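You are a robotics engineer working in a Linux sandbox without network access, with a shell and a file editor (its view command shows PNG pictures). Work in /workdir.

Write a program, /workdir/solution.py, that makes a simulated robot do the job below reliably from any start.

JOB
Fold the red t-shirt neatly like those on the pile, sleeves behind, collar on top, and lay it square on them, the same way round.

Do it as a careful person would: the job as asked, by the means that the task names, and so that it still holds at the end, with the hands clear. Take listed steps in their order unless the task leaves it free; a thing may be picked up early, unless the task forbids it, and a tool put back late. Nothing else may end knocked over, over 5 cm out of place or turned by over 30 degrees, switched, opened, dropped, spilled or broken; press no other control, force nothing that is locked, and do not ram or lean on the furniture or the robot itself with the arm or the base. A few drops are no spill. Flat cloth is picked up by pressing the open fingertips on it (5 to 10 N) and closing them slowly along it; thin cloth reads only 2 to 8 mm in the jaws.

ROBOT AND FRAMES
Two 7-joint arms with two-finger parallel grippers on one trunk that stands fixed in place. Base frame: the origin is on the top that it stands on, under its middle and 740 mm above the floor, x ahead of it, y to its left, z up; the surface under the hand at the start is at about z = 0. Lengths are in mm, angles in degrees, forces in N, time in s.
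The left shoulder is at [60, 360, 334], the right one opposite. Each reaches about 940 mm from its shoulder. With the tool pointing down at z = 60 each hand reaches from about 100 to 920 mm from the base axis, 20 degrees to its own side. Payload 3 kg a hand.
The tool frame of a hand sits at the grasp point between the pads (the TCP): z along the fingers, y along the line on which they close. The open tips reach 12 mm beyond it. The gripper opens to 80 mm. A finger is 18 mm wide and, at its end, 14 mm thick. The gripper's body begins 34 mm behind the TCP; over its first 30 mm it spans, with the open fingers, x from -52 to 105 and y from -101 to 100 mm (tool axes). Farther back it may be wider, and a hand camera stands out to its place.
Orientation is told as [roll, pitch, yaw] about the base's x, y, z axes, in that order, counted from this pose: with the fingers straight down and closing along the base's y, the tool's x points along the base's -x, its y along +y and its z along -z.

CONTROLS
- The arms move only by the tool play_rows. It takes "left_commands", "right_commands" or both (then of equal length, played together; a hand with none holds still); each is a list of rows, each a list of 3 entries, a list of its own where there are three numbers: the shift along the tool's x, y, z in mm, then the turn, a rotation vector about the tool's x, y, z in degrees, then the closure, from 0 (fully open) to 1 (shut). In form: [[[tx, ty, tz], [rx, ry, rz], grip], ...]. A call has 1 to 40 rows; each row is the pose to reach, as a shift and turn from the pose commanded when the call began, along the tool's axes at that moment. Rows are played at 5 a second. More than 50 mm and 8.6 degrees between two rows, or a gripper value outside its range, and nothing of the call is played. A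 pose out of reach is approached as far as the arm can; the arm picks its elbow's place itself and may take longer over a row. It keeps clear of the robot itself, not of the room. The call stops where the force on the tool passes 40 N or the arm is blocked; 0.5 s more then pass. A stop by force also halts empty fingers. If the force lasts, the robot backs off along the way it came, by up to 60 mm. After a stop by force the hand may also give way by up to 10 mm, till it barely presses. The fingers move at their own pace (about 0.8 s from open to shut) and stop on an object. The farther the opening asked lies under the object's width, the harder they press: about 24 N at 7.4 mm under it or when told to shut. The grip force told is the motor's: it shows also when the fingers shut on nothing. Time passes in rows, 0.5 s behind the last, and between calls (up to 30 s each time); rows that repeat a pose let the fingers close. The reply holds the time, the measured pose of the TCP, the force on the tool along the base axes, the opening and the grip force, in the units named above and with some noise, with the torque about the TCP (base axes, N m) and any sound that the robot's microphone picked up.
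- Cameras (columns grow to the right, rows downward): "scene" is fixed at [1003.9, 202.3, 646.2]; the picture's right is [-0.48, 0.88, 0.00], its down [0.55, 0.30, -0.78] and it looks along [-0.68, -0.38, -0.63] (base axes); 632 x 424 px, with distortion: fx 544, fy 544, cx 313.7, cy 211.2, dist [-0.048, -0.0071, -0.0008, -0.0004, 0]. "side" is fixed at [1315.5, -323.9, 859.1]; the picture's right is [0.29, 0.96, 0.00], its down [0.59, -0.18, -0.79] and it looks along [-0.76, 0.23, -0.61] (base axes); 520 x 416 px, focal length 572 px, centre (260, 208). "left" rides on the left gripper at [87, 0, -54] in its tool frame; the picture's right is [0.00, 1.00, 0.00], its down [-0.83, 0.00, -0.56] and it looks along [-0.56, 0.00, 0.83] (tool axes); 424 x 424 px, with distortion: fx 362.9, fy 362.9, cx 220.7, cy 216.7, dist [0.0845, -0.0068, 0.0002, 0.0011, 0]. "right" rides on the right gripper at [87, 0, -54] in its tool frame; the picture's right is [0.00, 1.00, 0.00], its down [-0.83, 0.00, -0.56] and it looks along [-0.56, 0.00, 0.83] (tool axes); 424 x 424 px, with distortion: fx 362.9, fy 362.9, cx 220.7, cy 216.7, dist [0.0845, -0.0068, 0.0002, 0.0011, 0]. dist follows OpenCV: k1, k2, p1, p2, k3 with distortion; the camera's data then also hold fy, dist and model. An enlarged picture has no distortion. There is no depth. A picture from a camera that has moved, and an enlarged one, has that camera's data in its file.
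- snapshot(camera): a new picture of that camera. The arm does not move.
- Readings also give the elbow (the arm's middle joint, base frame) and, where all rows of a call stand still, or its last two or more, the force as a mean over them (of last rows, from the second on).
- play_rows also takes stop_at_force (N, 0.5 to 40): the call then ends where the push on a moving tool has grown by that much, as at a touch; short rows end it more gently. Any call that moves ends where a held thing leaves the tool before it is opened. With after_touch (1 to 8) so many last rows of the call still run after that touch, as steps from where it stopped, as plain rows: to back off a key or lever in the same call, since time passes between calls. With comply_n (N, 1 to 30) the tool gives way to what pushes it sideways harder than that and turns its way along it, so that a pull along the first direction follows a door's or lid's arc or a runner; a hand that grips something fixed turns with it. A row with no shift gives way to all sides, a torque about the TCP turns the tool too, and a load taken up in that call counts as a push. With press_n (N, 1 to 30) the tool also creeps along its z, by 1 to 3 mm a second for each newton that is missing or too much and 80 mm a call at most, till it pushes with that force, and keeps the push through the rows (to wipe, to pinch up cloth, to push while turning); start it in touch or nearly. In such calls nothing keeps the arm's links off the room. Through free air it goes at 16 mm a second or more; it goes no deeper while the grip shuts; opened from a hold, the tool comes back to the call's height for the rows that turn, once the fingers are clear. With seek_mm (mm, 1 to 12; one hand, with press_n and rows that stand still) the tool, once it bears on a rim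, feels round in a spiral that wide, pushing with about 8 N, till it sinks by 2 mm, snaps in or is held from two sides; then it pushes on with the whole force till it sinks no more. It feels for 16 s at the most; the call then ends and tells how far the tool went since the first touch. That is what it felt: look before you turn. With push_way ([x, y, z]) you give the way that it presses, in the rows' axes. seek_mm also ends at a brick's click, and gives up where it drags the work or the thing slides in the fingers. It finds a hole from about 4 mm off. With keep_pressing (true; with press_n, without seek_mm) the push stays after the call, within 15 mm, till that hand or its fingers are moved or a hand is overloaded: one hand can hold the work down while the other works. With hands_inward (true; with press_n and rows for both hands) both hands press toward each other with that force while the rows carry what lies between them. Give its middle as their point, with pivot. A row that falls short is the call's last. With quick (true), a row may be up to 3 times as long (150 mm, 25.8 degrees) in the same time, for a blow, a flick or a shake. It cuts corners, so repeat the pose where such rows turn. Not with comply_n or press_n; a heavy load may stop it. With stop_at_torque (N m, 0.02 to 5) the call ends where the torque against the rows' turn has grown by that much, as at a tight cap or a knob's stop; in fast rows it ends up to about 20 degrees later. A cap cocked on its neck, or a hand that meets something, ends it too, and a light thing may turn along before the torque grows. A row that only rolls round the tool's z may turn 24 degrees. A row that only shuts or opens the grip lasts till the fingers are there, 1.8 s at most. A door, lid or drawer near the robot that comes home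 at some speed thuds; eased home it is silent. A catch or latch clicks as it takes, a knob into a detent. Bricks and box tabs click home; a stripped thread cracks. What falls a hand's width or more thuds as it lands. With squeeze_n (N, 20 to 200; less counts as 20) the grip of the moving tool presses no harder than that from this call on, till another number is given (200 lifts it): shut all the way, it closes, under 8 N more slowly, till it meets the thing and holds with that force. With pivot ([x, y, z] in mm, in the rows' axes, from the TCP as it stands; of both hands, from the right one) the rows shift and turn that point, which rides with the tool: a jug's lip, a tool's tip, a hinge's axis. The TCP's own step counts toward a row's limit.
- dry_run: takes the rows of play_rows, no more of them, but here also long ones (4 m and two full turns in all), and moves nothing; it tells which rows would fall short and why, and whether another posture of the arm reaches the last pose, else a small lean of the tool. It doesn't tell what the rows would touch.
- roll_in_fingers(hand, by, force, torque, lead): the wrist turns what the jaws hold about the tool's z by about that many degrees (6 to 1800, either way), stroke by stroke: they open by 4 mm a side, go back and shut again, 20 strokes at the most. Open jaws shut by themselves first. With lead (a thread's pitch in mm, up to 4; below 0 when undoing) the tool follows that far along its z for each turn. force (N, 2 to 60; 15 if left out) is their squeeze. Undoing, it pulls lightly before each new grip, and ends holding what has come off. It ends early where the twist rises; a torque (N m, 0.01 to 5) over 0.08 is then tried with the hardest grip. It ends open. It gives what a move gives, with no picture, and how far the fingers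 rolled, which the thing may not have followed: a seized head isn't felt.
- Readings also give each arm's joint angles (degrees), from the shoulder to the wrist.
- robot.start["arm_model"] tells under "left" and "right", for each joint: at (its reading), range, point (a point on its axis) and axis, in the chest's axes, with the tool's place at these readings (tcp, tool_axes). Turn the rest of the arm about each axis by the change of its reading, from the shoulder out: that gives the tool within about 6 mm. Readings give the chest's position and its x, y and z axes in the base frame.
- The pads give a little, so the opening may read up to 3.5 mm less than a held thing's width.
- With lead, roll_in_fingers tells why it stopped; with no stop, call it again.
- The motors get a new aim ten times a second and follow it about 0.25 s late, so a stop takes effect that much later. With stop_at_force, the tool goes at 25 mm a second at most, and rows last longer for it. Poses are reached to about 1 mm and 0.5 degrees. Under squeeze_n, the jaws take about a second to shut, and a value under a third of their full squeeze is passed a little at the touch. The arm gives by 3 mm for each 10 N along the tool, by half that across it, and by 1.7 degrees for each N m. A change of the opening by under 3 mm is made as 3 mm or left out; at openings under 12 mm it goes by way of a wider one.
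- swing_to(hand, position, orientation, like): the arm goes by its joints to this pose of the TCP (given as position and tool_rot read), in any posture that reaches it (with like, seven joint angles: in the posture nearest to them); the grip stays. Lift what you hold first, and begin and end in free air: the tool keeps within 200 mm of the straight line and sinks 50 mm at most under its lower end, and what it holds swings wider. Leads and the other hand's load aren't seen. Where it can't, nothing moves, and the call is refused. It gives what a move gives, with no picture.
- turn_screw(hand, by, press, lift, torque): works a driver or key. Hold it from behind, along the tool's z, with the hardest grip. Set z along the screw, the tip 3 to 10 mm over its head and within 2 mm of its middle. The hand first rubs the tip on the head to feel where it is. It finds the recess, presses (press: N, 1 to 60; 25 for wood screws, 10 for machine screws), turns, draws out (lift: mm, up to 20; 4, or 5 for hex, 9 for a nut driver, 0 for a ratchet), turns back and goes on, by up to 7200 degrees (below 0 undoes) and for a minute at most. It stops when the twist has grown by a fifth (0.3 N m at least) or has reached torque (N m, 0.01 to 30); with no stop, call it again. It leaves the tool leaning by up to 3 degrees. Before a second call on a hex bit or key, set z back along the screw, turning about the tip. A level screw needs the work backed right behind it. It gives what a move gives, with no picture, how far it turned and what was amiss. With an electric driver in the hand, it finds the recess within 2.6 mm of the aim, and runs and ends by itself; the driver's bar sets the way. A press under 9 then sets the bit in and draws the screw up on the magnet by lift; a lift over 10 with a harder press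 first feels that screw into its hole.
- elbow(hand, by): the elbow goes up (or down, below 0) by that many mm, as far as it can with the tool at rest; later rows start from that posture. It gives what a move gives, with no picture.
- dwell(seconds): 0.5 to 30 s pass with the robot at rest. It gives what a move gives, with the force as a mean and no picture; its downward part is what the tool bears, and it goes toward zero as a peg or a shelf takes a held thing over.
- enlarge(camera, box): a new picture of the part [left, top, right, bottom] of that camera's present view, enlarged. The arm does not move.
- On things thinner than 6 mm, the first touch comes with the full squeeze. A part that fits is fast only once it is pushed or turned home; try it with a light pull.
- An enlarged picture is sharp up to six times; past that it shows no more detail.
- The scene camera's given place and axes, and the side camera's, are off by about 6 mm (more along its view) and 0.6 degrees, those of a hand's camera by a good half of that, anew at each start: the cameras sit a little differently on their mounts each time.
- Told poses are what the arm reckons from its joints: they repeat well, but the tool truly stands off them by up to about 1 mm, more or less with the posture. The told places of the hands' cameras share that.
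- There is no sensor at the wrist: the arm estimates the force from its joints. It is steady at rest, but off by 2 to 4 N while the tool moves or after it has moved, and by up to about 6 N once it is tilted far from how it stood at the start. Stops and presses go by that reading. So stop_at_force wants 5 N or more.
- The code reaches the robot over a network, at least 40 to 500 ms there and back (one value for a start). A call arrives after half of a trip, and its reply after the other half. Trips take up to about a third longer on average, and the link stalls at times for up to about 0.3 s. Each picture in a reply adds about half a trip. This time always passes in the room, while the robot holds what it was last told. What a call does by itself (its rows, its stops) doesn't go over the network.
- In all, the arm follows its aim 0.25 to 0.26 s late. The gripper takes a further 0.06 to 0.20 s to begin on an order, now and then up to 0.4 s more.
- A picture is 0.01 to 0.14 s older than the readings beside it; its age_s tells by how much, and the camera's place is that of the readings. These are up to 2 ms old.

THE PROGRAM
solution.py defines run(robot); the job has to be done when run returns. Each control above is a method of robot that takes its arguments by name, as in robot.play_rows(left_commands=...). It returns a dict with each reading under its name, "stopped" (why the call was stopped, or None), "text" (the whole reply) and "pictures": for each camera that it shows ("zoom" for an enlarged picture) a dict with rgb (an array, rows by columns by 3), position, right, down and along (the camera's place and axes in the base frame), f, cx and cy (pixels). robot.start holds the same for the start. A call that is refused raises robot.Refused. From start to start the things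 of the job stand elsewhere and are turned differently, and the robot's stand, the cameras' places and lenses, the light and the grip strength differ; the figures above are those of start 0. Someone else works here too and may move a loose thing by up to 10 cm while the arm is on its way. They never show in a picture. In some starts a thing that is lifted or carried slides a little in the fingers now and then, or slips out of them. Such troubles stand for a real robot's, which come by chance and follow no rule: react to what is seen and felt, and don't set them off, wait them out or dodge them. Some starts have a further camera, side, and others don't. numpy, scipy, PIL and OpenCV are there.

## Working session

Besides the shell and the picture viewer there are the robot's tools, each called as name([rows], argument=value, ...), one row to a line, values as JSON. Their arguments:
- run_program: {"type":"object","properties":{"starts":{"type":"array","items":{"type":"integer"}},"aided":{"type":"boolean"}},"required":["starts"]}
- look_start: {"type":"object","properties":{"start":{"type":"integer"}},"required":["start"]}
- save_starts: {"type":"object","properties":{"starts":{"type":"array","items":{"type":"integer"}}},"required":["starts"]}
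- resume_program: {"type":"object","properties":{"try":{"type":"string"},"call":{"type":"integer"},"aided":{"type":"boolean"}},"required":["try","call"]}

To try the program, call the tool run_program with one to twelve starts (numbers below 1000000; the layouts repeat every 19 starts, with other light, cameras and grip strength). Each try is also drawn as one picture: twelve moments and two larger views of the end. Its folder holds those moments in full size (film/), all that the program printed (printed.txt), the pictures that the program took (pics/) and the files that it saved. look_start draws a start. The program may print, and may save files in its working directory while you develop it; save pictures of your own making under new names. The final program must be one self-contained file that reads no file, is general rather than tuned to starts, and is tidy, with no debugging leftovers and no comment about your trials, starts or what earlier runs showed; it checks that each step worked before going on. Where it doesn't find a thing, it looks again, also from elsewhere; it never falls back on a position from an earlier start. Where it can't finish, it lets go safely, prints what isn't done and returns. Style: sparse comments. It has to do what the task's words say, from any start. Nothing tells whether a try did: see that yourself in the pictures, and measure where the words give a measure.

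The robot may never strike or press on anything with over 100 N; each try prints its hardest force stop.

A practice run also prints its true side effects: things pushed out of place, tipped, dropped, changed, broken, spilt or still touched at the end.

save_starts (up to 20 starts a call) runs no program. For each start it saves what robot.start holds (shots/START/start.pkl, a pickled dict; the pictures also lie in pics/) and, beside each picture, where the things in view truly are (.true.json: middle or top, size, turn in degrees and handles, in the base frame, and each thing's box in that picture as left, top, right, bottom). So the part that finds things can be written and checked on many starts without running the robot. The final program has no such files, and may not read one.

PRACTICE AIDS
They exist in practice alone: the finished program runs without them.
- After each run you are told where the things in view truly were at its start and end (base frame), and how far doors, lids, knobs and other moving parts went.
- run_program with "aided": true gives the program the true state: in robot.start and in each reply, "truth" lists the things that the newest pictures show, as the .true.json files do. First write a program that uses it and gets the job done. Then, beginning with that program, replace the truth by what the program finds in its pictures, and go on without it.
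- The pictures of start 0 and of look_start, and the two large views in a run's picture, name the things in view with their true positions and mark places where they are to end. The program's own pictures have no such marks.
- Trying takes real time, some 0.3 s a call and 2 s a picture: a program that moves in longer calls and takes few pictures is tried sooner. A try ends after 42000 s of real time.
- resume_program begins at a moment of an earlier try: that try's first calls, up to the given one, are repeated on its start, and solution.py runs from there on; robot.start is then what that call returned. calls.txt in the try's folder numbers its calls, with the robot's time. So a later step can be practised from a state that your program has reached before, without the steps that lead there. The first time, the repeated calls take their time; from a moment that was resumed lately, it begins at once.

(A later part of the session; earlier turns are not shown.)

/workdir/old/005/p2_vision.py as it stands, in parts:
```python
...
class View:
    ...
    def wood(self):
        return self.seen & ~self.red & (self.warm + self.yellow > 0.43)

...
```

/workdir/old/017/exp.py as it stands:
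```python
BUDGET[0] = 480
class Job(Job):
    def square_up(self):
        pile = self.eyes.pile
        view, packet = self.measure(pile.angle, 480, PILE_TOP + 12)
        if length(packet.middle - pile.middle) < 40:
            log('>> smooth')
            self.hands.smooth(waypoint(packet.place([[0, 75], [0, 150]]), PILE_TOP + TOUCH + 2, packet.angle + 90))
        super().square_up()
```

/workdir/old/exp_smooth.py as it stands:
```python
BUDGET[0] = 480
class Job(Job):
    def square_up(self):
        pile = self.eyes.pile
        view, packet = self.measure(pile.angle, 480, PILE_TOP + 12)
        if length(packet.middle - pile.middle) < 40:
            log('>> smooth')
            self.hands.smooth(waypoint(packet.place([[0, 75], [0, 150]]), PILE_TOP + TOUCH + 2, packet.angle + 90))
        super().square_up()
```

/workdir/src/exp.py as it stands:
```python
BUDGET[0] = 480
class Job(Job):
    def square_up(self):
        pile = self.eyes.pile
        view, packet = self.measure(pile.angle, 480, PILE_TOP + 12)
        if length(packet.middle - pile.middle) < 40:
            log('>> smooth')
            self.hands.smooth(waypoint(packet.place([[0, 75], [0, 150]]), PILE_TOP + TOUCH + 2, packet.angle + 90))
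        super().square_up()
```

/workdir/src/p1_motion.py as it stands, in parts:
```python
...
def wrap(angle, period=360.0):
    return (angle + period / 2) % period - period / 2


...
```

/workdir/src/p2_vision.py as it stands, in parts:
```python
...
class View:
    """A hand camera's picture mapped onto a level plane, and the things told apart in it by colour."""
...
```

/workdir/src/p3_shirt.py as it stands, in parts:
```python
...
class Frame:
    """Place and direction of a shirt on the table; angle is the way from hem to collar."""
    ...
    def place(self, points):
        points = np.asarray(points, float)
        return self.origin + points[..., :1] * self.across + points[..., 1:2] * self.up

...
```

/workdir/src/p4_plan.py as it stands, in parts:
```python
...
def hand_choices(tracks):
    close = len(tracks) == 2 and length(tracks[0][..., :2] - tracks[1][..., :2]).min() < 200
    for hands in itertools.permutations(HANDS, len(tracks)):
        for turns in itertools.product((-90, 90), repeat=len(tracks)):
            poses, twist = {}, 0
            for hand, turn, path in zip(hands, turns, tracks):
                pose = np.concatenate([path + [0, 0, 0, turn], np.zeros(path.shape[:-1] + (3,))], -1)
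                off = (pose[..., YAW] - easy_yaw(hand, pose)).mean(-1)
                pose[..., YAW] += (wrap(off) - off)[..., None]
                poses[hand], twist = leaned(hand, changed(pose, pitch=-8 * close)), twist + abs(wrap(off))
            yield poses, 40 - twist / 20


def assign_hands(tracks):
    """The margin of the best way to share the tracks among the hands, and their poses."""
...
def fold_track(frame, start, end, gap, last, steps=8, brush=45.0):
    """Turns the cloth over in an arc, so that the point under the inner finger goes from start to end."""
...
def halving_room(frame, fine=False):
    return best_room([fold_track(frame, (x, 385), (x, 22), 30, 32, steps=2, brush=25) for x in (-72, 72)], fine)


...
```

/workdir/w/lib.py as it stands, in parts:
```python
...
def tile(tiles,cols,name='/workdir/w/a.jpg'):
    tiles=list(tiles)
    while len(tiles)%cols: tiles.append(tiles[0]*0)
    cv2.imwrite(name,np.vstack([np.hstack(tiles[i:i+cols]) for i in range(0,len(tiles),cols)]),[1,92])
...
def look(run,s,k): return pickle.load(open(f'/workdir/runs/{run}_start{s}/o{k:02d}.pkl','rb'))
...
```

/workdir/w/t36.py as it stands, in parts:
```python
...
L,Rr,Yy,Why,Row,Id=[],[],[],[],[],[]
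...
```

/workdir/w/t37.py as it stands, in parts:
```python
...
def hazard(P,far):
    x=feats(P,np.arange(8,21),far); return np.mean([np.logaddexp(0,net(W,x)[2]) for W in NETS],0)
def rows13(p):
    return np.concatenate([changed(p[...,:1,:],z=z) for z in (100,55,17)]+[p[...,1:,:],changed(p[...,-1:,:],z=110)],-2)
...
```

```bash
cd /workdir && cat w/t35.py w/t36.py w/t37.py w/lib.py; cat old/exp_dry.py
```

```text
exec(open('/workdir/w/lib.py').read())
import collections
D=[json.loads(l) for f in glob.glob('/workdir/runs/018*/dry.jsonl') for l in open(f)]
for d in D:
    d['bad']=sorted({int(x) for m in re.findall(r'short: row ([\d, ]+)',d['text']) for x in re.findall(r'\d+',m)})
    d['far']=abs(wrap(d['ang']))<90; d['a']=wrap(d['ang'],180)
    d['ok']=not [b for b in d['bad'] if 8<=b<=18]
if __name__=='__main__':
  print(sorted(collections.Counter(b for d in D for b in d['bad']).items()))
  for far in (1,0):
    print('far' if far else 'near')
    for a in range(-70,70,20):
        S=[d for d in D if d['far']==far and a<=d['a']<a+20]
        print(' ',a,len(S),'ok %.2f'%np.mean([d['ok'] for d in S]),'clean %.2f'%np.mean([not d['bad'] for d in S]))
    S=[d for d in D if d['far']==far and -58<=d['a']<-35 and d['mid'][0]<380]
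    for end in (0,1):
        print(' end',end,'rows pl, cols pr -20..15')
        for pl in range(-20,15,7):
            print('  ',pl,*[(lambda q:'%3d%%/%-3d'%(100*np.mean(q),len(q)) if len(q)>3 else '    -   ')([d['ok'] for d in S if pl<=d['par']['left'][end]<pl+7 and pr<=d['par']['right'][end]<pr+7]) for pr in range(-20,15,7)])
main=__name__=='__main__'; __name__='x'; exec(open('/workdir/w/t35.py').read())
L,Rr,Yy,Why,Row,Id=[],[],[],[],[],[]
for n,d in enumerate(D):
    first=d['bad'][0] if d['bad'] else 99
    why=sorted((h[0]+':'+re.sub(r' at its.*|the arm would meet the ','',t)) for h,r,t in re.findall(r'(left|right) hand would fall short: [^(]*\(row (\d+): ([^;]*);',d['text']) if int(r)==first)
    for r in range(6,min(first,20)+1):
        L.append(d['rows']['left'][r-1]); Rr.append(d['rows']['right'][r-1]); Yy.append(r==first); Why.append(why[0] if r==first and why else ''); Row.append(r); Id.append(n)
P={'left':np.array(L),'right':np.array(Rr)}; Yy=np.array(Yy); Why=np.array(Why); Row=np.array(Row); Id=np.array(Id)
N='elb f1 f2 wrist top mid palm p+ p- cam'.split(); LN='near aside reach twist touch bend post own other'.split()
if main:
    print(collections.Counter(Why[Yy]).most_common(14))
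    M=margins(P); m=M.min(1); names=['l'+n for n in LN]+['r'+n for n in LN]+['gap']
    for lo in range(-40,60,10):
        k=(m>=lo)&(m<lo+10); print(lo,k.sum(),'%.3f'%Yy[k].mean(),collections.Counter(Why[k&Yy]).most_common(4))
    for w,c in collections.Counter(Why[Yy]).most_common(8):
        k=Yy&(Why==w); print(w,'rows',np.percentile(Row[k],[10,50,90]),*[f'{names[i]}{np.percentile(M[k,i],[10,50,90]).round().astype(int).tolist()}' for i in np.argsort(np.median(M[k],0))[:4]])
top=__name__=='__main__'; __name__='x'; exec(open('/workdir/w/t36.py').read())
import os
FAR=np.array([d['far'] for d in D])[Id]
def feats(P,row,far):
    l,r=P['left'],P['right']; mid=(l+r)[...,:3]/2; d=(l-r)[...,:2]; a=wrap(heading(d)-90)
    M=np.minimum(margins(P),90)/40
    return np.concatenate([np.stack(np.broadcast_arrays((mid[...,0]-380)/140,mid[...,1]/140,mid[...,2]/60-1,a/35,(length(d)-155)/8,wrap(l[...,3]+90-a)/10,wrap(r[...,3]-90-a)/10,l[...,4]/8,r[...,4]/8,l[...,5]/8,r[...,5]/8,(row-14)/4,far*1.,(row==8)*1.),-1),M[...,[0,3,5,6,7,9,12,14,15,16,18]]-1],-1).astype(np.float32)
def net(W,x):
    h1=np.tanh(x@W[0]+W[1]); h2=np.tanh(h1@W[2]+W[3]); return h1,h2,(h2@W[4]+W[5])[...,0]
def train(x,y,seed):
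    g=np.random.default_rng(seed); W=[(g.normal(size=s)/np.sqrt(s[0]) if len(s)==2 else np.zeros(s)).astype(np.float32) for s in ((x.shape[1],48),(48,),(48,24),(24,),(24,1),(1,))]
    m=[0*w for w in W]; v=[0*w for w in W]; T=9000
    for t in range(T):
        i=g.integers(len(x),size=384); h1,h2,o=net(W,x[i]); e=((1/(1+np.exp(-o))-y[i])/len(i))[:,None].astype(np.float32)
        e2=e@W[4].T*(1-h2**2); e1=e2@W[2].T*(1-h1**2)
        for k,G in enumerate((x[i].T@e1,e1.sum(0),h1.T@e2,e2.sum(0),h2.T@e,e.sum(0))):
            G=G+1.2e-4*W[k]*(k%2==0); m[k]=.9*m[k]+.1*G; v[k]=.999*v[k]+.001*G*G; W[k]-=4e-3*(1-t/T)*m[k]/(np.sqrt(v[k]/(1-.999**(t+1)))+1e-8)
    return W
if not os.path.exists('/workdir/w/nets.pkl'):
    k=Row>=8; x=feats({h:p[k] for h,p in P.items()},Row[k],FAR[k]); y=Yy[k]; NETS=[]
    for s in range(5):
        te=Id[k]%5==s; W=train(x[~te],y[~te],s); o=net(W,x)[2]; ll=np.logaddexp(0,o)-y*o; print(ll[~te].mean(),ll[te].mean(),y.mean()); NETS.append(W)
    pickle.dump(NETS,open('/workdir/w/nets.pkl','wb'))
NETS=pickle.load(open('/workdir/w/nets.pkl','rb'))
def hazard(P,far):
    x=feats(P,np.arange(8,21),far); return np.mean([np.logaddexp(0,net(W,x)[2]) for W in NETS],0)
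def rows13(p):
    return np.concatenate([changed(p[...,:1,:],z=z) for z in (100,55,17)]+[p[...,1:,:],changed(p[...,-1:,:],z=110)],-2)
def build(mid,ang,half,par,brush=25):
    F=Frame(Frame(mid,ang).place([0,-218]),ang); far=abs(wrap(ang))<90
    tracks=[fold_track(F,(x,385),(x*1.04,22),30,33,brush=brush) for x in (-half,half)]
    share=np.r_[0,(1-np.cos(np.linspace(0,np.pi,9)[1:]))/2,1]; out={}
    for i,(h,t) in enumerate(zip(HANDS,tracks[::1 if far else -1])):
        p0,p1,y0,y1,r1=(par[:,5*i+k,None] for k in range(5))
        out[h]=rows13(np.stack(np.broadcast_arrays(t[:,0],t[:,1],t[:,2],wrap(ang,180)-90*SIDE[h]+y0+share*(y1-y0),p0+share*(p1-p0),share*r1,share*0),-1))
    return out,far
def optimum(mid,ang,half=80):
    g=np.random.default_rng(0); mu=np.tile([-4.,-4,0,0,0],2); sd=np.full(10,7.); lim=np.tile([18,18,12,12,9],2)
    for _ in range(5):
        par=np.clip(mu+sd*g.normal(size=(120,10)),-lim,lim); c=hazard(*build(mid,ang,half,par)).sum(1); e=par[np.argsort(c+1e-4*(par**2).sum(1))[:15]]; mu,sd=e.mean(0),e.std(0)+.5
    return np.exp(-hazard(*build(mid,ang,half,mu[None])).sum()),mu.round().astype(int).tolist()
if top:
    for mid,angs in (((440,0),(0,15,-15,30,-30,45,-45,65,-65)),((390,0),(0,20,-20)),((430,-60),(0,)),((430,50),(0,)),((335,-75),(-55,-45,-35)),((360,-60),(-55,-45,-35,-25)),((365,-100),(-45,-35,-25)),((330,-45),(-55,-45,-35))):
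        for a in angs:
            print(mid,a,*['| %.2f %s'%optimum(np.array(mid,float),a+t) for t in (0,180)])
import glob,json,sys,re,pickle
exec(''.join(open(f).read() for f in sorted(glob.glob('/workdir/src/p[0-9]*.py'))))
def loadpic(f):
    p=json.load(open(f[:-4]+'.json'))
    p={k:(np.array(v) if isinstance(v,list) else v) for k,v in p.items()}
    p['rgb']=cv2.imread(f)[:,:,::-1].copy()
    return p
def px(p,k=1): return np.round((np.asarray(p)[...,:2]-ORIGIN)[...,::-1]/CELL*k).astype(np.int32)
def tile(tiles,cols,name='/workdir/w/a.jpg'):
    tiles=list(tiles)
    while len(tiles)%cols: tiles.append(tiles[0]*0)
    cv2.imwrite(name,np.vstack([np.hstack(tiles[i:i+cols]) for i in range(0,len(tiles),cols)]),[1,92])
def crop(im,c,half,size):
    x,y=px(c); h=int(half/CELL)
    im=cv2.copyMakeBorder(im,h,h,h,h,0)
    return cv2.resize(im[y:y+2*h,x:x+2*h],(size,size),interpolation=cv2.INTER_AREA if size<2*h else cv2.INTER_CUBIC)
def look(run,s,k): return pickle.load(open(f'/workdir/runs/{run}_start{s}/o{k:02d}.pkl','rb'))
def ortho(pics,g,z=4.0):
    g=np.dstack([g,np.full(g.shape[:2],z)]); im=None
    for p in pics:
        uv=np.nan_to_num(project(p,g),nan=-9).astype(np.float32)-.5
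        r=cv2.remap(np.ascontiguousarray(p['rgb']),uv[...,0],uv[...,1],cv2.INTER_CUBIC)
        ok=(uv>1).all(-1)&(uv[...,0]<p['rgb'].shape[1]-2)&(uv[...,1]<p['rgb'].shape[0]-2)
        if im is None: im=r
        else: im[ok]=r[ok]
    return im[:,:,::-1].copy()
def job_at(run,s,k):
    o=look(run,s,k)
    class Rb: start=pickle.load(open(f'/workdir/shots/{int(s)%19}/start.pkl','rb'))
    j=Job(Rb); v=View(o['pic'],o['level'])
    j.eyes.free=np.unpackbits(o['free'])[:GRID.shape[0]*GRID.shape[1]].reshape(GRID.shape[:2])>0; j.eyes.known[:]=True
    j.eyes.places=o.get('places',{}); j.eyes.map_table(v); j.hands.released=o['released']
    j.sp=Spreader(j.eyes,j.hands); j.sp.history=o['history']; j.size=np.array([188.,227])
    b=[t for t in (o['all'] or []) if 'blue t' in t['name']]
    F=Frame(b[0]['centre'][:2],b[0]['yaw']+90) if b else Frame(j.eyes.places['pile'],90+45*(int(s)%19 in(2,10,18)))
    j.eyes.pile=Packet((abs(F.local(GRID))<[90,108]).all(-1),F.angle)
    return j,v,o
def commands(start, rows):
    out = {}
    for h in rows:
        poses, frame = np.asarray(rows[h]), axes(start[h])
        shifts = (poses[:, :3] - start[h][:3]) @ frame
        turns = Rotation.from_matrix(frame.T @ axes(poses)).as_rotvec(degrees=True)
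        out[h + "_commands"] = [list(row) for row in zip(shifts.tolist(), turns.tolist(), np.clip(1 - poses[:, GAP] / 80, 0, 1).tolist())]
    return out
def release_exp(robot):
    hands = Hands(Spy(robot))
    def shots(tag):
        for c in HANDS: cv2.imwrite(f'r_{tag}_{c}.jpg', robot.snapshot(camera=c)['pictures'][c]['rgb'][:, :, ::-1])
        p = robot.snapshot(camera='scene')['pictures']['scene']
        u, v = project(p, [520, -230, 90]); H, W = p['rgb'].shape[:2]; h = 130
        u, v = np.clip(u, h, W - h), np.clip(v, h, H - h)
        cv2.imwrite(f'r_{tag}_zoom.jpg', robot.enlarge(camera='scene', box=ri([u - h, v - h, u + h, v + h]))['pictures']['zoom']['rgb'][:, :, ::-1])
    hands.let_go({h: 35 * way(-66) for h in HANDS}, 30); shots('a')
    hands.follow({h: [changed(p, z=150)] for h, p in hands.pose.items()}); shots('b')
    hands.play({h: [changed(p, gap=80)] for h, p in hands.pose.items()}); shots('c')
def run(robot):
    if robot.start['clock'] > 5: return release_exp(robot)
    hands = Hands(robot); hands.travel({})
    rng = np.random.default_rng(); U = rng.uniform
    out = open('dry.jsonl', 'a'); t0 = time.time(); n = 0
    while time.time() - t0 < 900 and n < 1500:
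        n += 1
        if rng.random() < 0.6: mid, ang = np.array([335, -85]) + U(-45, 45, 2), U(-62, -15)
        else: mid, ang = np.array([U(350, 470), U(-90, 70)]), U(-70, 70)
        far = rng.random() < 0.5; ang += 180 * (not far)
        F = Frame(Frame(mid, ang).place([0, -218]), ang); half = U(72, 80)
        tracks = [fold_track(F, (x, 385), (x * 1.04, 22), 30, 33, brush=25) for x in (-half, half)]
        share = np.r_[0, (1 - np.cos(np.linspace(0, np.pi, 9)[1:])) / 2, 1]
        rows, par, plain = {}, {}, rng.random() < 0.5
        ends = [rng.normal(-5, 4) + np.array([1, -1]) * U(-12, 12) for _ in range(2)]
        for i, (h, t) in enumerate(zip(HANDS, tracks[::1 if far else -1])):
            par[h] = [ends[0][i], ends[1][i], *(U(-14, 14, 2) * (not plain)), U(-10, 10) * (not plain)]
            p0, p1, y0, y1, r1 = par[h]
            yaw = wrap(ang, 180) - 90 * SIDE[h]
            P = np.c_[t[:, :3], yaw + y0 + share * (y1 - y0), p0 + share * (p1 - p0), share * r1, share * 0]
            hover = changed(P[0], z=100, gap=30)
            rows[h] = np.vstack([sweep(h, hands.pose[h], hover, 8), changed(P[0], z=55, gap=30), changed(P[0], z=17, gap=30), P[1:-1], changed(P[-1], gap=30), changed(P[-1], z=110, gap=30)])
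        try:
            r = robot.dry_run(**commands(hands.pose, rows)); text = r['text']
            if n == 1: log({k: v for k, v in r.items() if k != 'pictures'})
        except robot.Refused as e:
            text = 'REFUSED ' + str(e)
        out.write(json.dumps({'mid': mid.tolist(), 'ang': ang, 'half': half, 'par': par, 'text': text, 't': time.time() - t0, 'rows': {h: np.round(p, 1).tolist() for h, p in rows.items()}}) + '\n'); out.flush()
```

```bash
cd /workdir && cp old/exp_smooth.py src/exp.py && cat > w/t38.py <<'EOF'
__name__='x'; exec(open('/workdir/w/t37.py').read())
def policy(mid,ang,half=78):
    F=Frame(Frame(np.array(mid,float),ang).place([0,-218]),ang); far=abs(wrap(ang))<90
    tracks=[fold_track(F,(x,385),(x*1.04,22),30,33,brush=25) for x in (-half,half)]
    m,p=assign_hands(tracks)
    hz=hazard({h:rows13(q) for h,q in p.items()},far)
    return np.exp(-hz.sum()),m,float(halving_room(F[None],True)[0]),p
for mid,angs in (((440,0),(0,15,-15,30,-30,45,-45,65,-65)),((390,0),(0,20,-20)),((430,-60),(0,)),((430,50),(0,)),((335,-75),(-55,-45,-35)),((360,-60),(-55,-45,-35,-25)),((365,-100),(-45,-35,-25)),((330,-45),(-55,-45,-35))):
    for a in angs:
        print(mid,a,*['| %.2f m%3d hr%3d'%r[:3]+str([np.round(q[[0,-2],4:6]).astype(int).ravel().tolist() for q in (r[3]['left'],r[3]['right'])]) for t in (0,180) for r in [policy(mid,a+t)]])
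EOF
python3 w/t38.py; sed -i 's/leaned(hand, changed(pose, pitch=-8 \* close))/leaned(hand, changed(pose, pitch=-0 * close))/' src/p4_plan.py; echo; python3 w/t38.py
```

```text
(440, 0) 0 | 0.99 m 15 hr 20[[-8, 0, 0, -4], [-8, 0, -3, 6]] | 0.96 m  9 hr  7[[1, 0, -8, 0], [1, 0, -8, 0]]
(440, 0) 15 | 0.90 m 20 hr 16[[-8, 0, 1, 0], [-8, 0, -2, 8]] | 0.94 m  9 hr  9[[1, 0, -8, 0], [4, 0, -8, 0]]
(440, 0) -15 | 1.00 m 19 hr 19[[-8, 0, -2, -8], [-8, 0, 1, 0]] | 0.95 m 13 hr 13[[-14, 0, -8, 0], [1, 0, -8, 0]]
(440, 0) 30 | 0.82 m 18 hr 17[[-8, 0, -2, 0], [-8, 0, -11, 6]] | 0.30 m 15 hr  9[[-2, 0, -8, 0], [-11, 0, -8, 0]]
(440, 0) -30 | 1.00 m 18 hr 20[[-8, 0, -11, -6], [-8, 0, -2, 0]] | 0.91 m 15 hr 18[[-11, 0, -8, 0], [-2, 0, -8, 0]]
(440, 0) 45 | 0.96 m 16 hr 15[[-8, 0, -8, 0], [-8, 0, -8, 1]] | 0.85 m 15 hr 15[[-8, 0, -8, 0], [-8, 0, -8, 0]]
(440, 0) -45 | 0.99 m 16 hr 15[[-8, 0, -8, -1], [-8, 0, -8, 0]] | 0.77 m 15 hr 15[[-8, 0, -8, 0], [-8, 0, -8, 0]]
(440, 0) 65 | 0.66 m 18 hr 19[[-2, 0, -14, 0], [-11, 0, -8, 0]] | 0.77 m 18 hr 15[[-14, 0, -2, 0], [-8, 0, -11, 0]]
(440, 0) -65 | 0.99 m 15 hr 16[[-14, 0, -8, 0], [-1, 0, -8, 9]] | 0.38 m 15 hr 17[[-8, 0, -8, 0], [-14, 0, -8, 9]]
(390, 0) 0 | 1.00 m 17 hr 12[[-8, 0, 3, -6], [-8, 0, 0, 9]] | 0.95 m -6 hr -7[[-14, 0, -8, 0], [5, 0, -8, 0]]
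(390, 0) 20 | 0.99 m 10 hr 11[[-8, 0, -6, 10], [-8, 0, 7, 12]] | 0.95 m  5 hr  1[[-1, 0, -8, 0], [8, 0, -8, 0]]
(390, 0) -20 | 0.98 m 10 hr  5[[-8, 0, 4, -12], [-8, 0, 1, -2]] | 0.93 m  5 hr  0[[8, 0, -8, 0], [-1, 0, -8, 0]]
(430, -60) 0 | 1.00 m 15 hr 15[[-8, 0, 1, 9], [-8, 0, 7, 12]] | 0.96 m  8 hr  5[[-2, 0, -8, 0], [8, 0, -8, 0]]
(430, 50) 0 | 0.95 m 18 hr 18[[-8, 0, 5, -12], [-8, 0, 1, -6]] | 0.93 m  8 hr  8[[5, 0, -8, 0], [-1, 0, -8, 0]]
(335, -75) -55 | 0.88 m  5 hr  9[[-14, 0, -10, -5], [5, 0, -5, -4]] | 0.48 m 13 hr 10[[-14, 0, -11, 0], [-2, 0, 1, 4]]
(335, -75) -45 | 0.94 m -1 hr  3[[-8, 0, -11, -9], [4, 0, 1, 0]] | 0.65 m 11 hr  7[[-11, 0, -8, 0], [1, 0, 1, 0]]
(335, -75) -35 | 0.97 m  4 hr  6[[-8, 0, -2, -8], [1, 0, 6, 9]] | 0.78 m  2 hr  3[[2, 0, -8, 0], [3, 0, -2, 0]]
(360, -60) -55 | 0.96 m 15 hr 15[[-11, 0, -9, -3], [4, 0, -5, 0]] | 0.60 m 12 hr 10[[-8, 0, -8, 0], [-8, 0, 1, 0]]
(360, -60) -45 | 0.99 m 14 hr 14[[-8, 0, -8, -4], [1, 0, 1, 3]] | 0.69 m 13 hr  9[[-14, 0, -8, 0], [0, 0, -2, 0]]
(360, -60) -35 | 0.98 m 13 hr 13[[-8, 0, -3, -8], [-2, 0, 1, 0]] | 0.82 m 13 hr 11[[-14, 0, -8, 0], [1, 0, -5, 0]]
(360, -60) -25 | 0.99 m 11 hr 13[[-8, 0, -4, -9], [-8, 0, 0, 12]] | 0.89 m 11 hr  9[[-14, 0, -8, 0], [3, 0, -8, 0]]
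(365, -100) -45 | 0.98 m 19 hr 16[[-8, 0, -8, 0], [1, 0, 4, 3]] | 0.70 m 12 hr 12[[-5, 0, -8, 0], [4, 0, -2, 0]]
(365, -100) -35 | 0.96 m 18 hr 15[[-8, 0, -10, -1], [-1, 0, 4, -1]] | 0.81 m 15 hr 11[[-14, 0, -8, 0], [4, 0, -8, 0]]
(365, -100) -25 | 0.98 m 12 hr 15[[-8, 0, -11, -3], [-8, 0, 10, 3]] | 0.90 m  9 hr 12[[-11, 0, -8, 0], [12, 0, -8, 0]]
(330, -45) -55 | 0.89 m -2 hr  2[[-14, 0, -12, -9], [4, 0, -8, -3]] | 0.42 m 15 hr 10[[-14, 0, -8, 0], [-5, 0, -5, 9]]
(330, -45) -45 | 0.91 m -5 hr -5[[-8, 0, -10, -12], [1, 0, 2, 4]] | 0.63 m 10 hr  7[[-14, 0, -8, 0], [-3, 0, 1, 0]]
(330, -45) -35 | 0.95 m -3 hr -1[[-8, 0, 7, -12], [1, 0, -2, 0]] | 0.78 m -2 hr -8[[9, 0, -8, 0], [-4, 0, -2, 0]]

(440, 0) 0 | 0.99 m 16 hr 15[[0, 0, 2, -1], [0, 0, 2, 1]] | 0.93 m  6 hr  7[[0, 0, 0, 0], [3, 0, 0, 0]]
(440, 0) 15 | 0.98 m 17 hr 16[[0, 0, 0, 0], [0, 0, 6, 9]] | 0.93 m  9 hr  7[[0, 0, 0, 0], [3, 0, 0, 0]]
(440, 0) -15 | 1.00 m 21 hr 15[[0, 0, 3, -9], [0, 0, 0, 0]] | 0.91 m  9 hr  7[[3, 0, 0, 0], [0, 0, 0, 0]]
(440, 0) 30 | 0.65 m 18 hr 15[[0, 0, 0, 0], [0, 0, 1, 6]] | 0.10 m 10 hr  5[[-3, 0, -14, -3], [22, 0, 12, 6]]
(440, 0) -30 | 1.00 m 18 hr 16[[0, 0, 1, -6], [0, 0, 0, 0]] | 0.00 m 10 hr  7[[22, 0, 15, 3], [-3, 0, -14, 0]]
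(440, 0) 45 | 0.46 m 17 hr 16[[0, 0, 0, -6], [-4, 0, 0, 1]] | 0.64 m 15 hr 11[[-7, 0, 0, 0], [-9, 0, 0, 0]]
(440, 0) -45 | 0.99 m 16 hr 18[[-4, 0, 0, -1], [0, 0, 0, 6]] | 0.72 m 15 hr 13[[-14, 0, 0, 0], [-4, 0, 0, 0]]
(440, 0) 65 | 0.53 m 17 hr 11[[0, 0, -14, -3], [-12, 0, 9, 0]] | 0.37 m 15 hr 12[[-14, 0, 0, 0], [12, 0, -9, -3]]
(440, 0) -65 | 0.99 m 11 hr 11[[-12, 0, 9, 0], [0, 0, -6, 12]] | 0.50 m 15 hr 12[[15, 0, -3, 0], [-14, 0, 0, 9]]
(390, 0) 0 | 0.99 m 16 hr 16[[0, 0, -4, -12], [0, 0, 8, 3]] | 0.94 m  3 hr  1[[4, 0, 0, 0], [3, 0, 0, 0]]
(390, 0) 20 | 0.98 m 11 hr  9[[0, 0, 0, 12], [0, 0, 12, 12]] | 0.91 m  1 hr  1[[0, 0, 0, 0], [7, 0, 0, 0]]
(390, 0) -20 | 0.99 m 15 hr 10[[0, 0, 9, -12], [0, 0, 0, -2]] | 0.90 m  2 hr  2[[7, 0, 0, 0], [0, 0, 0, 0]]
(430, -60) 0 | 1.00 m 17 hr  9[[0, 0, 0, 12], [0, 0, 12, 9]] | 0.92 m  4 hr  0[[-3, 0, 0, 0], [10, 0, 0, 0]]
(430, 50) 0 | 1.00 m 16 hr 14[[0, 0, 10, -12], [0, 0, 0, -2]] | 0.22 m -2 hr -2[[13, 0, 0, 0], [-14, 0, 0, 0]]
(335, -75) -55 | 0.97 m  2 hr  6[[-6, 0, -14, -5], [4, 0, 0, 3]] | 0.58 m 13 hr  9[[-14, 0, 0, 0], [-3, 0, 3, 5]]
(335, -75) -45 | 0.98 m  0 hr  4[[-3, 0, 2, -8], [3, 0, 0, 0]] | 0.63 m  7 hr  3[[4, 0, 0, 0], [0, 0, 0, 0]]
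(335, -75) -35 | 0.00 m  2 hr  0[[22, 0, 22, -1], [-2, 0, 2, 12]] | 0.76 m  1 hr-11[[5, 0, 0, 0], [2, 0, 0, 0]]
(360, -60) -55 | 0.97 m 14 hr 11[[-6, 0, 2, -3], [3, 0, 0, 6]] | 0.00 m 11 hr 12[[22, 0, 18, -1], [-6, 0, -11, 12]]
(360, -60) -45 | 0.99 m 11 hr 11[[0, 0, 0, -7], [0, 0, 0, 0]] | 0.69 m 12 hr  1[[-8, 0, 0, 0], [0, 0, 0, 0]]
(360, -60) -35 | 0.99 m 17 hr 14[[0, 0, 5, -8], [0, 0, 0, 0]] | 0.00 m  7 hr  3[[22, 0, 12, -6], [0, 0, -14, 6]]
(360, -60) -25 | 0.99 m 11 hr  9[[0, 0, -2, -12], [0, 0, 6, 3]] | 0.88 m  7 hr  7[[3, 0, 0, 0], [2, 0, 0, 0]]
(365, -100) -45 | 0.99 m 15 hr 12[[0, 0, 0, 0], [0, 0, 0, 0]] | 0.63 m 11 hr 10[[-9, 0, 0, 0], [3, 0, 0, 0]]
(365, -100) -35 | 0.99 m 17 hr 15[[0, 0, 1, -1], [0, 0, 6, 8]] | 0.76 m 14 hr 13[[-12, 0, 0, 0], [6, 0, 0, 0]]
(365, -100) -25 | 1.00 m 14 hr 16[[0, 0, -9, -6], [0, 0, 11, 0]] | 0.84 m 12 hr 10[[-14, 0, 0, 0], [11, 0, 0, 0]]
(330, -45) -55 | 0.00 m  0 hr  0[[22, 0, 22, 12], [3, 0, 0, 0]] | 0.58 m 15 hr 10[[-14, 0, 0, 0], [-5, 0, 3, 4]]
(330, -45) -45 | 0.00 m -6 hr-10[[22, 0, 21, 12], [0, 0, 0, 3]] | 0.00 m 10 hr  2[[22, 0, 18, -1], [-3, 0, -11, 9]]
(330, -45) -35 | 0.93 m -7 hr -3[[0, 0, 9, -12], [0, 0, 0, 0]] | 0.75 m -8 hr -2[[14, 0, 0, 0], [-14, 0, 0, 0]]
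```

```bash
cd /workdir && cat w/t22.py w/t24.py w/brief.py; python3 w/brief.py 017; for s in 48 56 59; do echo "--- $s"; grep -E '^   (side|strip)|carry' runs/017_start$s/log.txt | grep -v '^ #' | cut -c1-170; done
```

```text
exec(open('/workdir/w/lib.py').read())
np.set_printoptions(linewidth=200)
import time
def sides_room(frame,fine):
    return np.min([best_room([fold_track(frame, (side * 130, 25), (side * 36, 25), 28, LET_GO, steps=1),
                        fold_track(frame, (side * 175, 337), (side * 20, 337), 28, LET_GO, steps=1)], fine) for side in (1, -1)],0)
def hr(frame):
    T=[fold_track(frame, (x, 382), (x*1.04, 24), 30, 33, steps=1) for x in (-71, 71)]
    for t in T: t[...,-1,:]=t[...,-2,:]+(t[...,-1,:]-t[...,-2,:])*20/45
    return best_room(T, True)
for s,k in ((40,19),(29,16),(25,17),(24,14),(26,17),(20,13)):
    j,v,o=job_at('016',s,k); cl=j.eyes.clearance
    F,c=placements(cl,np.array([[-92,-35],[92,-35],[92,425],[-92,425.]]),keep=99999); m=c>0; F,c=F[m],c[m]
    i=np.random.default_rng(0).permutation(len(c))[:5000]; F,c=F[i],c[i]
    h=hr(F); good=h>-5; F,c,h=F[good],c[good],h[good]
    c2=sample(cl,F[:,None].place(rim_of(np.clip(PATTERN,[-195,0],[195,999]))),-99).min(1); sr=sides_room(F,True)
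    print('start',s)
    for a in range(-180,180,15):
        m=abs(wrap(F.angle-a))<8
        if m.any():
            i=np.where(m,np.minimum(h,c+20),-99).argmax(); b=np.where(m,np.min([h,sr,c2+10],0),-99); k=b.argmax()
            if h[i]>8: print('  ',a,'half',round(h[i]),F[i].place([0,218]).round(),'| all',round(b[k]),F[k].place([0,218]).round(),round(h[k]),round(sr[k]),round(c2[k]))
exec(open('/workdir/w/lib.py').read())
import time
T=[]
for a in sys.argv[2:]:
    run=sys.argv[1]
    if '/' in a: run,a=a.split('/')
    s,k=map(int,a.split(':'))
    j,v,o=job_at(run,s,k); fits=fit_pattern(v.shirt); t=time.time(); L=[]
    orig=j.sp.lay_flat
    def lf(name,points,stretch,flip,short):
        p=orig(name,points,stretch,flip,short); L.append(f"{name[:3]}{'F'*int(flip)}{short}{'+' if p else '-'}"); return p
    j.sp.lay_flat=lf
    name,(tr,mid)=next(m for m in j.sp.moves(v,fits) if m[1])
    m,paths=assign_hands(tr)
    print(a,'flat',lies_flat(v.shirt,fits[0]),'up',v.face_up(),j.sp.history[-2:],L,name,round(m),{h[0]:p[[0,-2],:5].round().astype(int).tolist() for h,p in paths.items()},round(time.time()-t))
    im=np.ascontiguousarray(v.rgb[:,:,::-1]); im[(j.eyes.clearance<0)]//=2; im[(j.eyes.clearance>0)&~v.seen]=60
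    for q in tr: cv2.polylines(im,[px(q)],False,(255,255,255),1); cv2.circle(im,tuple(map(int,px(q[0]))),5,(255,255,255),2); cv2.circle(im,tuple(map(int,px(q[-2]))),5,(0,255,0),2)
    im=im[50:500,150:700].copy(); cv2.putText(im,a+name,(5,20),0,.7,(255,255,255),2); T.append(cv2.resize(im,None,fx=.8,fy=.8))
tile(T,4)
import sys,glob,re
for d in sorted(glob.glob(f'/workdir/runs/{sys.argv[1]}_*'),key=lambda d:int(d.split('start')[-1])):
    out=[]; k=0
    for l in open(d+'/log.txt'):
        if l.startswith('== look'): k=l.split()[2]
        elif l.startswith('>> carry'): out.append(f"{k}{l.split()[2][:4]}")
        elif l.startswith('>> slide'): out.append(f'{k}slide')
        elif 'carry failed' in l or 'slide failed' in l: out[-1]+='X'
        elif 'left the tool' in l: out[-1]+='(slip)'
        elif 'leant' in l: out[-1]+='(LEANT)'
        elif 'passed its limit' in l: out[-1]+='(%sN)'%re.search(r'at (\d+) N',l).group(1)
        elif '!![' in l and 'out of reach' in l: out[-1]+='(r)'
        elif 'UNTIDY' in l: out.append('['+l.split('UNTIDY')[1].strip()[-22:]+']')
        elif l.startswith('DONE'): out.append('DONE')
    print(d.split('start')[-1]+':',*out)
30: 5hang 6hang 7ends 8shou 9hem 10fold 11fold 12halv(r)(r)(r)X 13halv(r)(r)(r)(r)X(r)(r)(r) 15slide [lded shirt is not neat] 17hang 18hang 19ends 20shou 21fold(49N) 22fold 23halv(r)(r) [lded shirt is not neat]
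31: 5hang 6hang 7ends 8shou 10shou 11hem 12fold 13fold 14halvX 15halv 17slide 19stac DONE
33: 5hang 6hang 7ends(50N) 8hem 10fold 11fold 13halv [lded shirt is not neat] 15hang 16shou(55N) 17hem 19fold 20fold 22halv [lded shirt is not neat] 24hang 25hang
34: 5hang 6hang 7shou 8hem 10fold 11fold(45N) 12halv(r)(r)(r)(r)(r)(r)X(r) 13halv 15slide 17slide 19stac 21slide DONE
35: 5hang 6hang 7ends 8corn 10corn 11shou 13hem 15fold 16fold 17halv 19slide 21stac 23slide DONE
38: 5hang 6hang 8ends 9shou 10hem 11fold 12fold(51N) 13halv [lded shirt is not neat] 15hang 16hang 17ends 18shou 20hem 22fold(r)(r)(r) 23fold 24halv 26slide 28stac DONE
41: 5hang 6hang 7ends 8corn 9corn 10hang 11ends(58N) 12shou(46N) 14corn 15hem(64N) 17shou 19fold 20fold 21slide 22halv(r)(r)(r) 24slide 26stac DONE
42: 5hang 6hang 7ends 8shou 9shou 10hem 11hem 12fold 13fold 14halv 16slide 18stac 20slide 21slide [lded shirt is not neat] 23hang 24hang 25ends
44: 5hang 6hang 7ends 8hem 9shou 11hem 13fold 14fold 15halv [lded shirt is not neat] 17hang 18hang 19ends 20corn 21shou
48: 5hang 6hang(45N) 7ends 8shou 10hem 12fold 13fold 14halv(r)X 15halv(r)(r)(r)(r)(r)(r)(r)X [lded shirt is not neat] 17hang 18hang 19hang
56: 5hang 6hang 7hang 8shou(58N) 10corn 11hem(r) 13shou(r) 15corn(51N)(r)(r)(r) 16shou 18hem 19fold 20fold 21halv(r)(r)X(r) 22halv(r)(r)(r)(r)(r)(r)(r)X(r)(r)(r) [lded shirt is not neat]
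59: 5hang 6hang 7ends 8shou 9corn 10shou(57N) 12hem 13fold 14fold 15halv(r)(r)(r)(r)(r)(r)(r)X [lded shirt is not neat] 17hang 18hang 19shou
--- 48
>> carry hang 32 {'r': [[384, -58, 14, 24, 0], [356, -323, 21, 22, 11]]}
>> carry hang 25 {'r': [[160, -26, 14, 43, 5], [258, 146, 21, 15, 0]]}
>> carry ends 6 {'r': [[354, -306, 14, -78, 15], [308, -415, 21, -58, 22]], 'l': [[256, 138, 14, -78, 13], [134, 5, 21, -58, 9]]}
>> carry shoulders 17 {'l': [[222, 12, 14, -26, 0], [322, 115, 21, -132, 6]], 'r': [[468, -106, 14, 154, 0], [129, -78, 21, 45, 18]]}
>> carry hem 5 {'l': [[560, -132, 14, 43, 0], [547, -146, 21, 38, 0]], 'r': [[370, -312, 14, 43, 9], [328, -314, 21, 38, 19]]}
   side 1 [456, -259] 129 [[-158, 153], [-156, 157], [-154, 157], [-201, 198], [-169, 174]]
>> carry fold_sides 23 {'r': [[537, -138, 14, 129, 0], [474, -189, 24, 129, 0]], 'l': [[380, 115, 14, -231, 0], [262, 18, 24, -231, 0]]}
   side -1 [454, -254] 128 [[-158, 88], [-159, 89], [-161, 84], [-213, 81], [-166, 79]]
>> carry fold_sides 8 {'r': [[318, -311, 14, -46, 22], [388, -257, 24, -52, -1]], 'l': [[95, -106, 14, -55, 22], [231, -1, 24, -52, 0]]}
   strip [334, -83] 129 [181, 427] 0.935 [[-81, 88], [-86, 90], [-89, 87], [-85, 88], [-82, 86]]
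>> carry halve 6 {'r': [[163, 21, 14, 33, -5], [414, -286, 33, 39, 1]], 'l': [[272, 103, 14, -146, -14], [520, -191, 33, -141, -8]]}
 !! carry failed
   strip [333, -84] 129 [181, 429] 0.931 [[-80, 88], [-87, 90], [-89, 87], [-85, 88], [-83, 88]]
>> carry halve 6 {'r': [[165, 20, 14, 33, -5], [406, -281, 33, 39, 1]], 'l': [[275, 100, 14, -146, -14], [512, -187, 33, -141, -8]]}
 !! carry failed
>> carry hang 26 {'r': [[506, -188, 14, 81, 0], [166, -116, 21, 90, 20]]}
>> carry hang 36 {'r': [[540, -24, 14, -21, 0], [226, 130, 21, 15, 0]]}
>> carry hang 14 {'l': [[246, -232, 14, -67, -8], [579, -108, 21, -113, 0]]}
    if self.hands.carry(tracks, gap, 220, shake_at={"hem": 0, "hang": 2}.get(name, 4)):
  File "solution.py", line 1302, in carry
--- 56
>> carry hang 34 {'r': [[410, -86, 14, 27, 0], [239, 125, 21, 30, 0]]}
>> carry hang 20 {'r': [[376, -178, 14, 24, 2], [176, 103, 21, 22, 0]]}
>> carry hang 19 {'l': [[238, -332, 14, -180, -12], [344, -340, 21, -180, 0]]}
>> carry shoulders 19 {'l': [[268, 92, 14, -21, 6], [294, 86, 21, -135, -8]], 'r': [[448, 24, 14, 159, -11], [158, -50, 21, 45, 6]]}
>> carry corners 8 {'l': [[292, 80, 14, -36, 2], [605, -74, 21, -135, 0]], 'r': [[530, -90, 14, 144, 0], [398, -281, 21, 45, 5]]}
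>> carry hem 11 {'r': [[394, -278, 14, 149, -6], [114, -39, 21, 36, 17]], 'l': [[210, -166, 14, -31, -3], [299, 146, 21, -131, 10]]}
>> carry shoulders 1 {'l': [[552, -68, 14, 53, 7], [514, -118, 21, 44, 11]], 'r': [[446, -228, 14, 59, -2], [378, -254, 21, 45, 3]]}
>> carry corners -1 {'l': [[322, 164, 14, -232, -4], [67, -138, 21, -232, -14]], 'r': [[528, -104, 14, -52, 0], [306, -377, 21, -36, 22]]}
>> carry shoulders 17 {'l': [[526, -160, 14, -133, 0], [321, 114, 21, -135, 8]], 'r': [[342, -358, 14, 47, 19], [130, -77, 21, 45, 17]]}
>> carry hem 14 {'l': [[568, -138, 14, 43, 0], [566, -128, 21, 38, 0]], 'r': [[362, -332, 14, 43, 12], [341, -300, 21, 38, 15]]}
   side 1 [465, -234] 129 [[-159, 158], [-160, 161], [-158, 161], [-191, 220], [-167, 157]]
>> carry fold_sides 21 {'r': [[556, -121, 14, 129, 0], [492, -174, 24, 129, 0]], 'l': [[406, 153, 14, -51, 0], [262, 35, 24, -51, 0]]}
   side -1 [467, -233] 129 [[-156, 84], [-159, 94], [-160, 92], [-191, 91], [-168, 91]]
>> carry fold_sides 17 {'r': [[338, -298, 14, -51, 21], [397, -250, 24, -51, -1]], 'l': [[123, -79, 14, -54, 19], [231, 9, 24, -51, 0]]}
   strip [336, -64] 128 [184, 435] 0.916 [[-77, 84], [-88, 91], [-91, 87], [-88, 84], [-87, 83]]
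>> carry halve 4 {'r': [[162, 45, 14, 38, -8], [412, -270, 33, 38, 1]], 'l': [[274, 123, 14, -151, -14], [518, -176, 33, -142, -11]]}
 !! carry failed
   strip [339, -68] 127 [189, 428] 0.908 [[-84, 88], [-93, 94], [-94, 89], [-88, 86], [-88, 86]]
>> carry halve 6 {'r': [[177, 30, 14, 25, -14], [401, -266, 33, 37, -8]], 'l': [[285, 116, 14, -143, -10], [518, -181, 33, -143, -8]]}
 !! carry failed
    if self.hands.carry(tracks, gap, 220, shake_at={"hem": 0, "hang": 2}.get(name, 4)):
  File "solution.py", line 1302, in carry
--- 59
>> carry hang 32 {'r': [[370, -54, 14, 21, 0], [188, 75, 21, 22, 0]]}
>> carry hang 17 {'l': [[200, -222, 14, -179, -9], [344, -340, 21, -180, 0]]}
>> carry ends 16 {'r': [[352, -342, 14, -75, 15], [356, -413, 21, -60, 14]], 'l': [[240, 82, 14, -75, 3], [136, -33, 21, -59, 18]]}
>> carry shoulders 2 {'l': [[416, -68, 14, -91, 0], [487, -45, 21, -112, 0]], 'r': [[412, -302, 14, 89, 6], [397, -261, 21, 68, 5]]}
>> carry corners 6 {'l': [[244, 98, 14, -28, 6], [601, -93, 21, -135, 0]], 'r': [[494, -34, 14, 152, 0], [401, -293, 21, 45, 5]]}
>> carry shoulders 3 {'r': [[310, -242, 14, 131, -14], [113, -79, 21, 33, 22]], 'l': [[178, -2, 14, -61, 3], [307, 115, 21, -135, 9]]}
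>> carry hem 1 {'l': [[542, -138, 14, 46, 0], [563, -146, 21, 38, 0]], 'r': [[350, -338, 14, 46, 16], [344, -314, 21, 38, 15]]}
   side 1 [466, -243] 128 [[-156, 156], [-156, 157], [-159, 160], [-201, 187], [-165, 166]]
>> carry fold_sides 23 {'r': [[558, -131, 14, 128, 0], [493, -182, 24, 128, 0]], 'l': [[391, 126, 14, -52, 0], [289, 47, 24, -52, 0]]}
   side -1 [467, -243] 127 [[-156, 83], [-157, 87], [-162, 84], [-201, 80], [-172, 81]]
>> carry fold_sides 16 {'r': [[338, -305, 14, -53, 22], [397, -261, 24, -53, -1]], 'l': [[119, -85, 14, -56, 19], [236, 4, 24, -53, 0]]}
   strip [335, -73] 129 [181, 434] 0.907 [[-76, 80], [-81, 88], [-89, 89], [-83, 87], [-83, 87]]
>> carry halve 9 {'r': [[170, 23, 14, 27, -5], [408, -270, 33, 39, -8]], 'l': [[270, 117, 14, -150, -14], [524, -187, 33, -141, -8]]}
 !! carry failed
>> carry hang 26 {'r': [[502, -184, 14, 87, 0], [166, -116, 21, 90, 20]]}
>> carry hang 37 {'r': [[560, -114, 14, 67, 0], [226, 114, 21, 15, 0]]}
>> carry shoulders 0 {'l': [[230, 128, 14, -60, 14], [487, -43, 21, -112, 0]], 'r': [[348, -78, 14, 120, 0], [396, -262, 21, 68, 5]]}
    if self.hands.carry(tracks, gap, 220, shake_at={"hem": 0, "hang": 2}.get(name, 4)):
  File "solution.py", line 1302, in carry
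```

```bash
cd /workdir && ls old && cat > w/t39.py <<'EOF'
__name__='x'; exec(open('/workdir/w/t36.py').read())
A=np.array([d['a'] for d in D])[Id]; FAR=np.array([d['far'] for d in D])[Id]; MX=np.array([d['mid'][0] for d in D])[Id]
k=(~FAR)&(A<-38)&(A>-58)&(MX<380)
for r in range(6,21):
    m=k&(Row==r); print(r,m.sum(),'%.2f'%Yy[m].mean(),collections.Counter(Why[m&Yy]).most_common(3))
S=[d for d in D if not d['far'] and -58<d['a']<-38 and d['mid'][0]<380]
print(len(S))
for d in [d for d in S if not d['ok']][:6]: print(np.round(d['mid']),round(d['a']),{h:np.round(p).tolist() for h,p in d['par'].items()},d['text'][:420])
EOF
python3 w/t39.py; grep -n -i 'half' old/*.py | head -20
```

```text
005
006
008
016
017
exp_drag.py
exp_dry.py
exp_smooth.py
6 646 0.00 []
7 646 0.00 [(np.str_('r:other arm'), 1), (np.str_("l:robot's body"), 1)]
8 644 0.03 [(np.str_('l:other arm'), 13), (np.str_("l:robot's body"), 5), (np.str_('r:other arm'), 2)]
9 624 0.07 [(np.str_("r:robot's body"), 17), (np.str_("l:robot's body"), 8), (np.str_('r:joint 4'), 7)]
10 582 0.07 [(np.str_("r:robot's body"), 30), (np.str_("l:robot's body"), 3), (np.str_('l:joint 1'), 3)]
11 544 0.00 [(np.str_('l:other arm'), 1)]
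12 543 0.07 [(np.str_("r:robot's body"), 28), (np.str_("r:the arm can't take that pose from this posture"), 4), (np.str_('r:joint 4'), 3)]
13 507 0.07 [(np.str_("r:robot's body"), 24), (np.str_('r:joint 4'), 8), (np.str_('r:other arm'), 2)]
14 470 0.05 [(np.str_('r:joint 4'), 11), (np.str_("r:robot's body"), 11), (np.str_('r:joint 2, 4'), 2)]
15 445 0.09 [(np.str_('l:joint 1'), 32), (np.str_('r:joint 4'), 6), (np.str_('r:other arm'), 4)]
16 403 0.25 [(np.str_('l:joint 1'), 87), (np.str_('r:other arm'), 8), (np.str_("r:robot's body"), 2)]
17 303 0.19 [(np.str_('l:other arm'), 23), (np.str_('l:joint 1'), 16), (np.str_('l:joint 1, 2'), 10)]
18 246 0.12 [(np.str_('l:other arm'), 15), (np.str_('r:other arm'), 7), (np.str_('l:joint 1, 2'), 5)]
19 216 0.05 [(np.str_('l:other arm'), 5), (np.str_('l:the arm is stretched'), 3), (np.str_('l:joint 1, 2'), 2)]
20 206 0.00 [(np.str_('l:other arm'), 1)]
646
[ 291. -110.] -43 {'left': [13.0, 2.0, -0.0, 0.0, -0.0], 'right': [-11.0, -18.0, 0.0, -0.0, -0.0]} right hand would fall short: row 9, 10, 11, 12, 13, 14, 15, 16, 17, 18, 19, 20 (row 9: the arm would meet the robot's body; short by 14.0 mm and 0.0 degrees; another posture of the arm reaches the last pose)
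[354. -67.] -48 {'left': [-0.0, -6.0, -0.0, 0.0, -0.0], 'right': [-19.0, -5.0, -0.0, -0.0, -0.0]} right hand would fall short: row 13 (row 13: the arm would meet the robot's body; short by 65.0 mm and 2.0 degrees; another posture of the arm reaches the last pose)
[331. -59.] -44 {'left': [-10.0, 3.0, -0.0, 1.0, -6.0], 'right': [2.0, -11.0, 13.0, -9.0, 5.0]} left hand would fall short: row 16, 17, 18, 19, 20 (row 16: joint 1 at its end (1 is at the shoulder); short by 28.0 mm and 1.0 degrees; another posture of the arm reaches the last pose)
[320. -81.] -40 {'left': [-5.0, 9.0, -0.0, -0.0, -0.0], 'right': [-9.0, -8.0, -0.0, 0.0, -0.0]} right hand would fall short: row 13, 14, 15, 16, 17, 18, 19, 20 (row 13: the arm would meet the robot's body; short by 12.0 mm and 0.0 degrees; another posture of the arm reaches the last pose)
[342. -94.] -53 {'left': [-15.0, 14.0, 0.0, 0.0, 0.0], 'right': [3.0, -5.0, 0.0, 0.0, 0.0]} left hand would fall short: row 15, 16, 17, 18, 19, 20 (row 15: joint 1 at its end (1 is at the shoulder); short by 19.0 mm and 2.0 degrees; another posture of the arm reaches the last pose)
[ 311. -115.] -49 {'left': [1.0, -11.0, 0.0, -0.0, -0.0], 'right': [-14.0, 10.0, 0.0, -0.0, 0.0]} right hand would fall short: row 15, 16 (row 15: the arm would meet the other arm; short by 60.0 mm and 4.0 degrees; another posture of the arm reaches the last pose)
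old/exp_dry.py:30:        F = Frame(Frame(mid, ang).place([0, -218]), ang); half = U(72, 80)
old/exp_dry.py:31:        tracks = [fold_track(F, (x, 385), (x * 1.04, 22), 30, 33, brush=25) for x in (-half, half)]
old/exp_dry.py:47:        out.write(json.dumps({'mid': mid.tolist(), 'ang': ang, 'half': half, 'par': par, 'text': text, 't': time.time() - t0, 'rows': {h: np.round(p, 1).tolist() for h, p in rows.items()}}) + '\n'); out.flush()
```

```bash
cd /workdir && cat > w/t40.py <<'EOF'
exec(open('/workdir/w/lib.py').read())
T=[]
for run,s in (('017',44),('017',41),('017',48),('017',30)):
    row=[]
    for k in (1,2,3):
        o=look(run,s,k); v=View(o['pic'],o['level'])
        im=np.ascontiguousarray(v.rgb[:,:,::-1]); 
        c,_=cv2.findContours(v.wood.astype(np.uint8),cv2.RETR_LIST,cv2.CHAIN_APPROX_NONE); cv2.drawContours(im,c,-1,(0,255,0),1)
        T.append(cv2.resize(im,None,fx=.5,fy=.5,interpolation=cv2.INTER_AREA))
tile(T,3)
EOF
python3 w/t40.py
```

```text
(no output)
```

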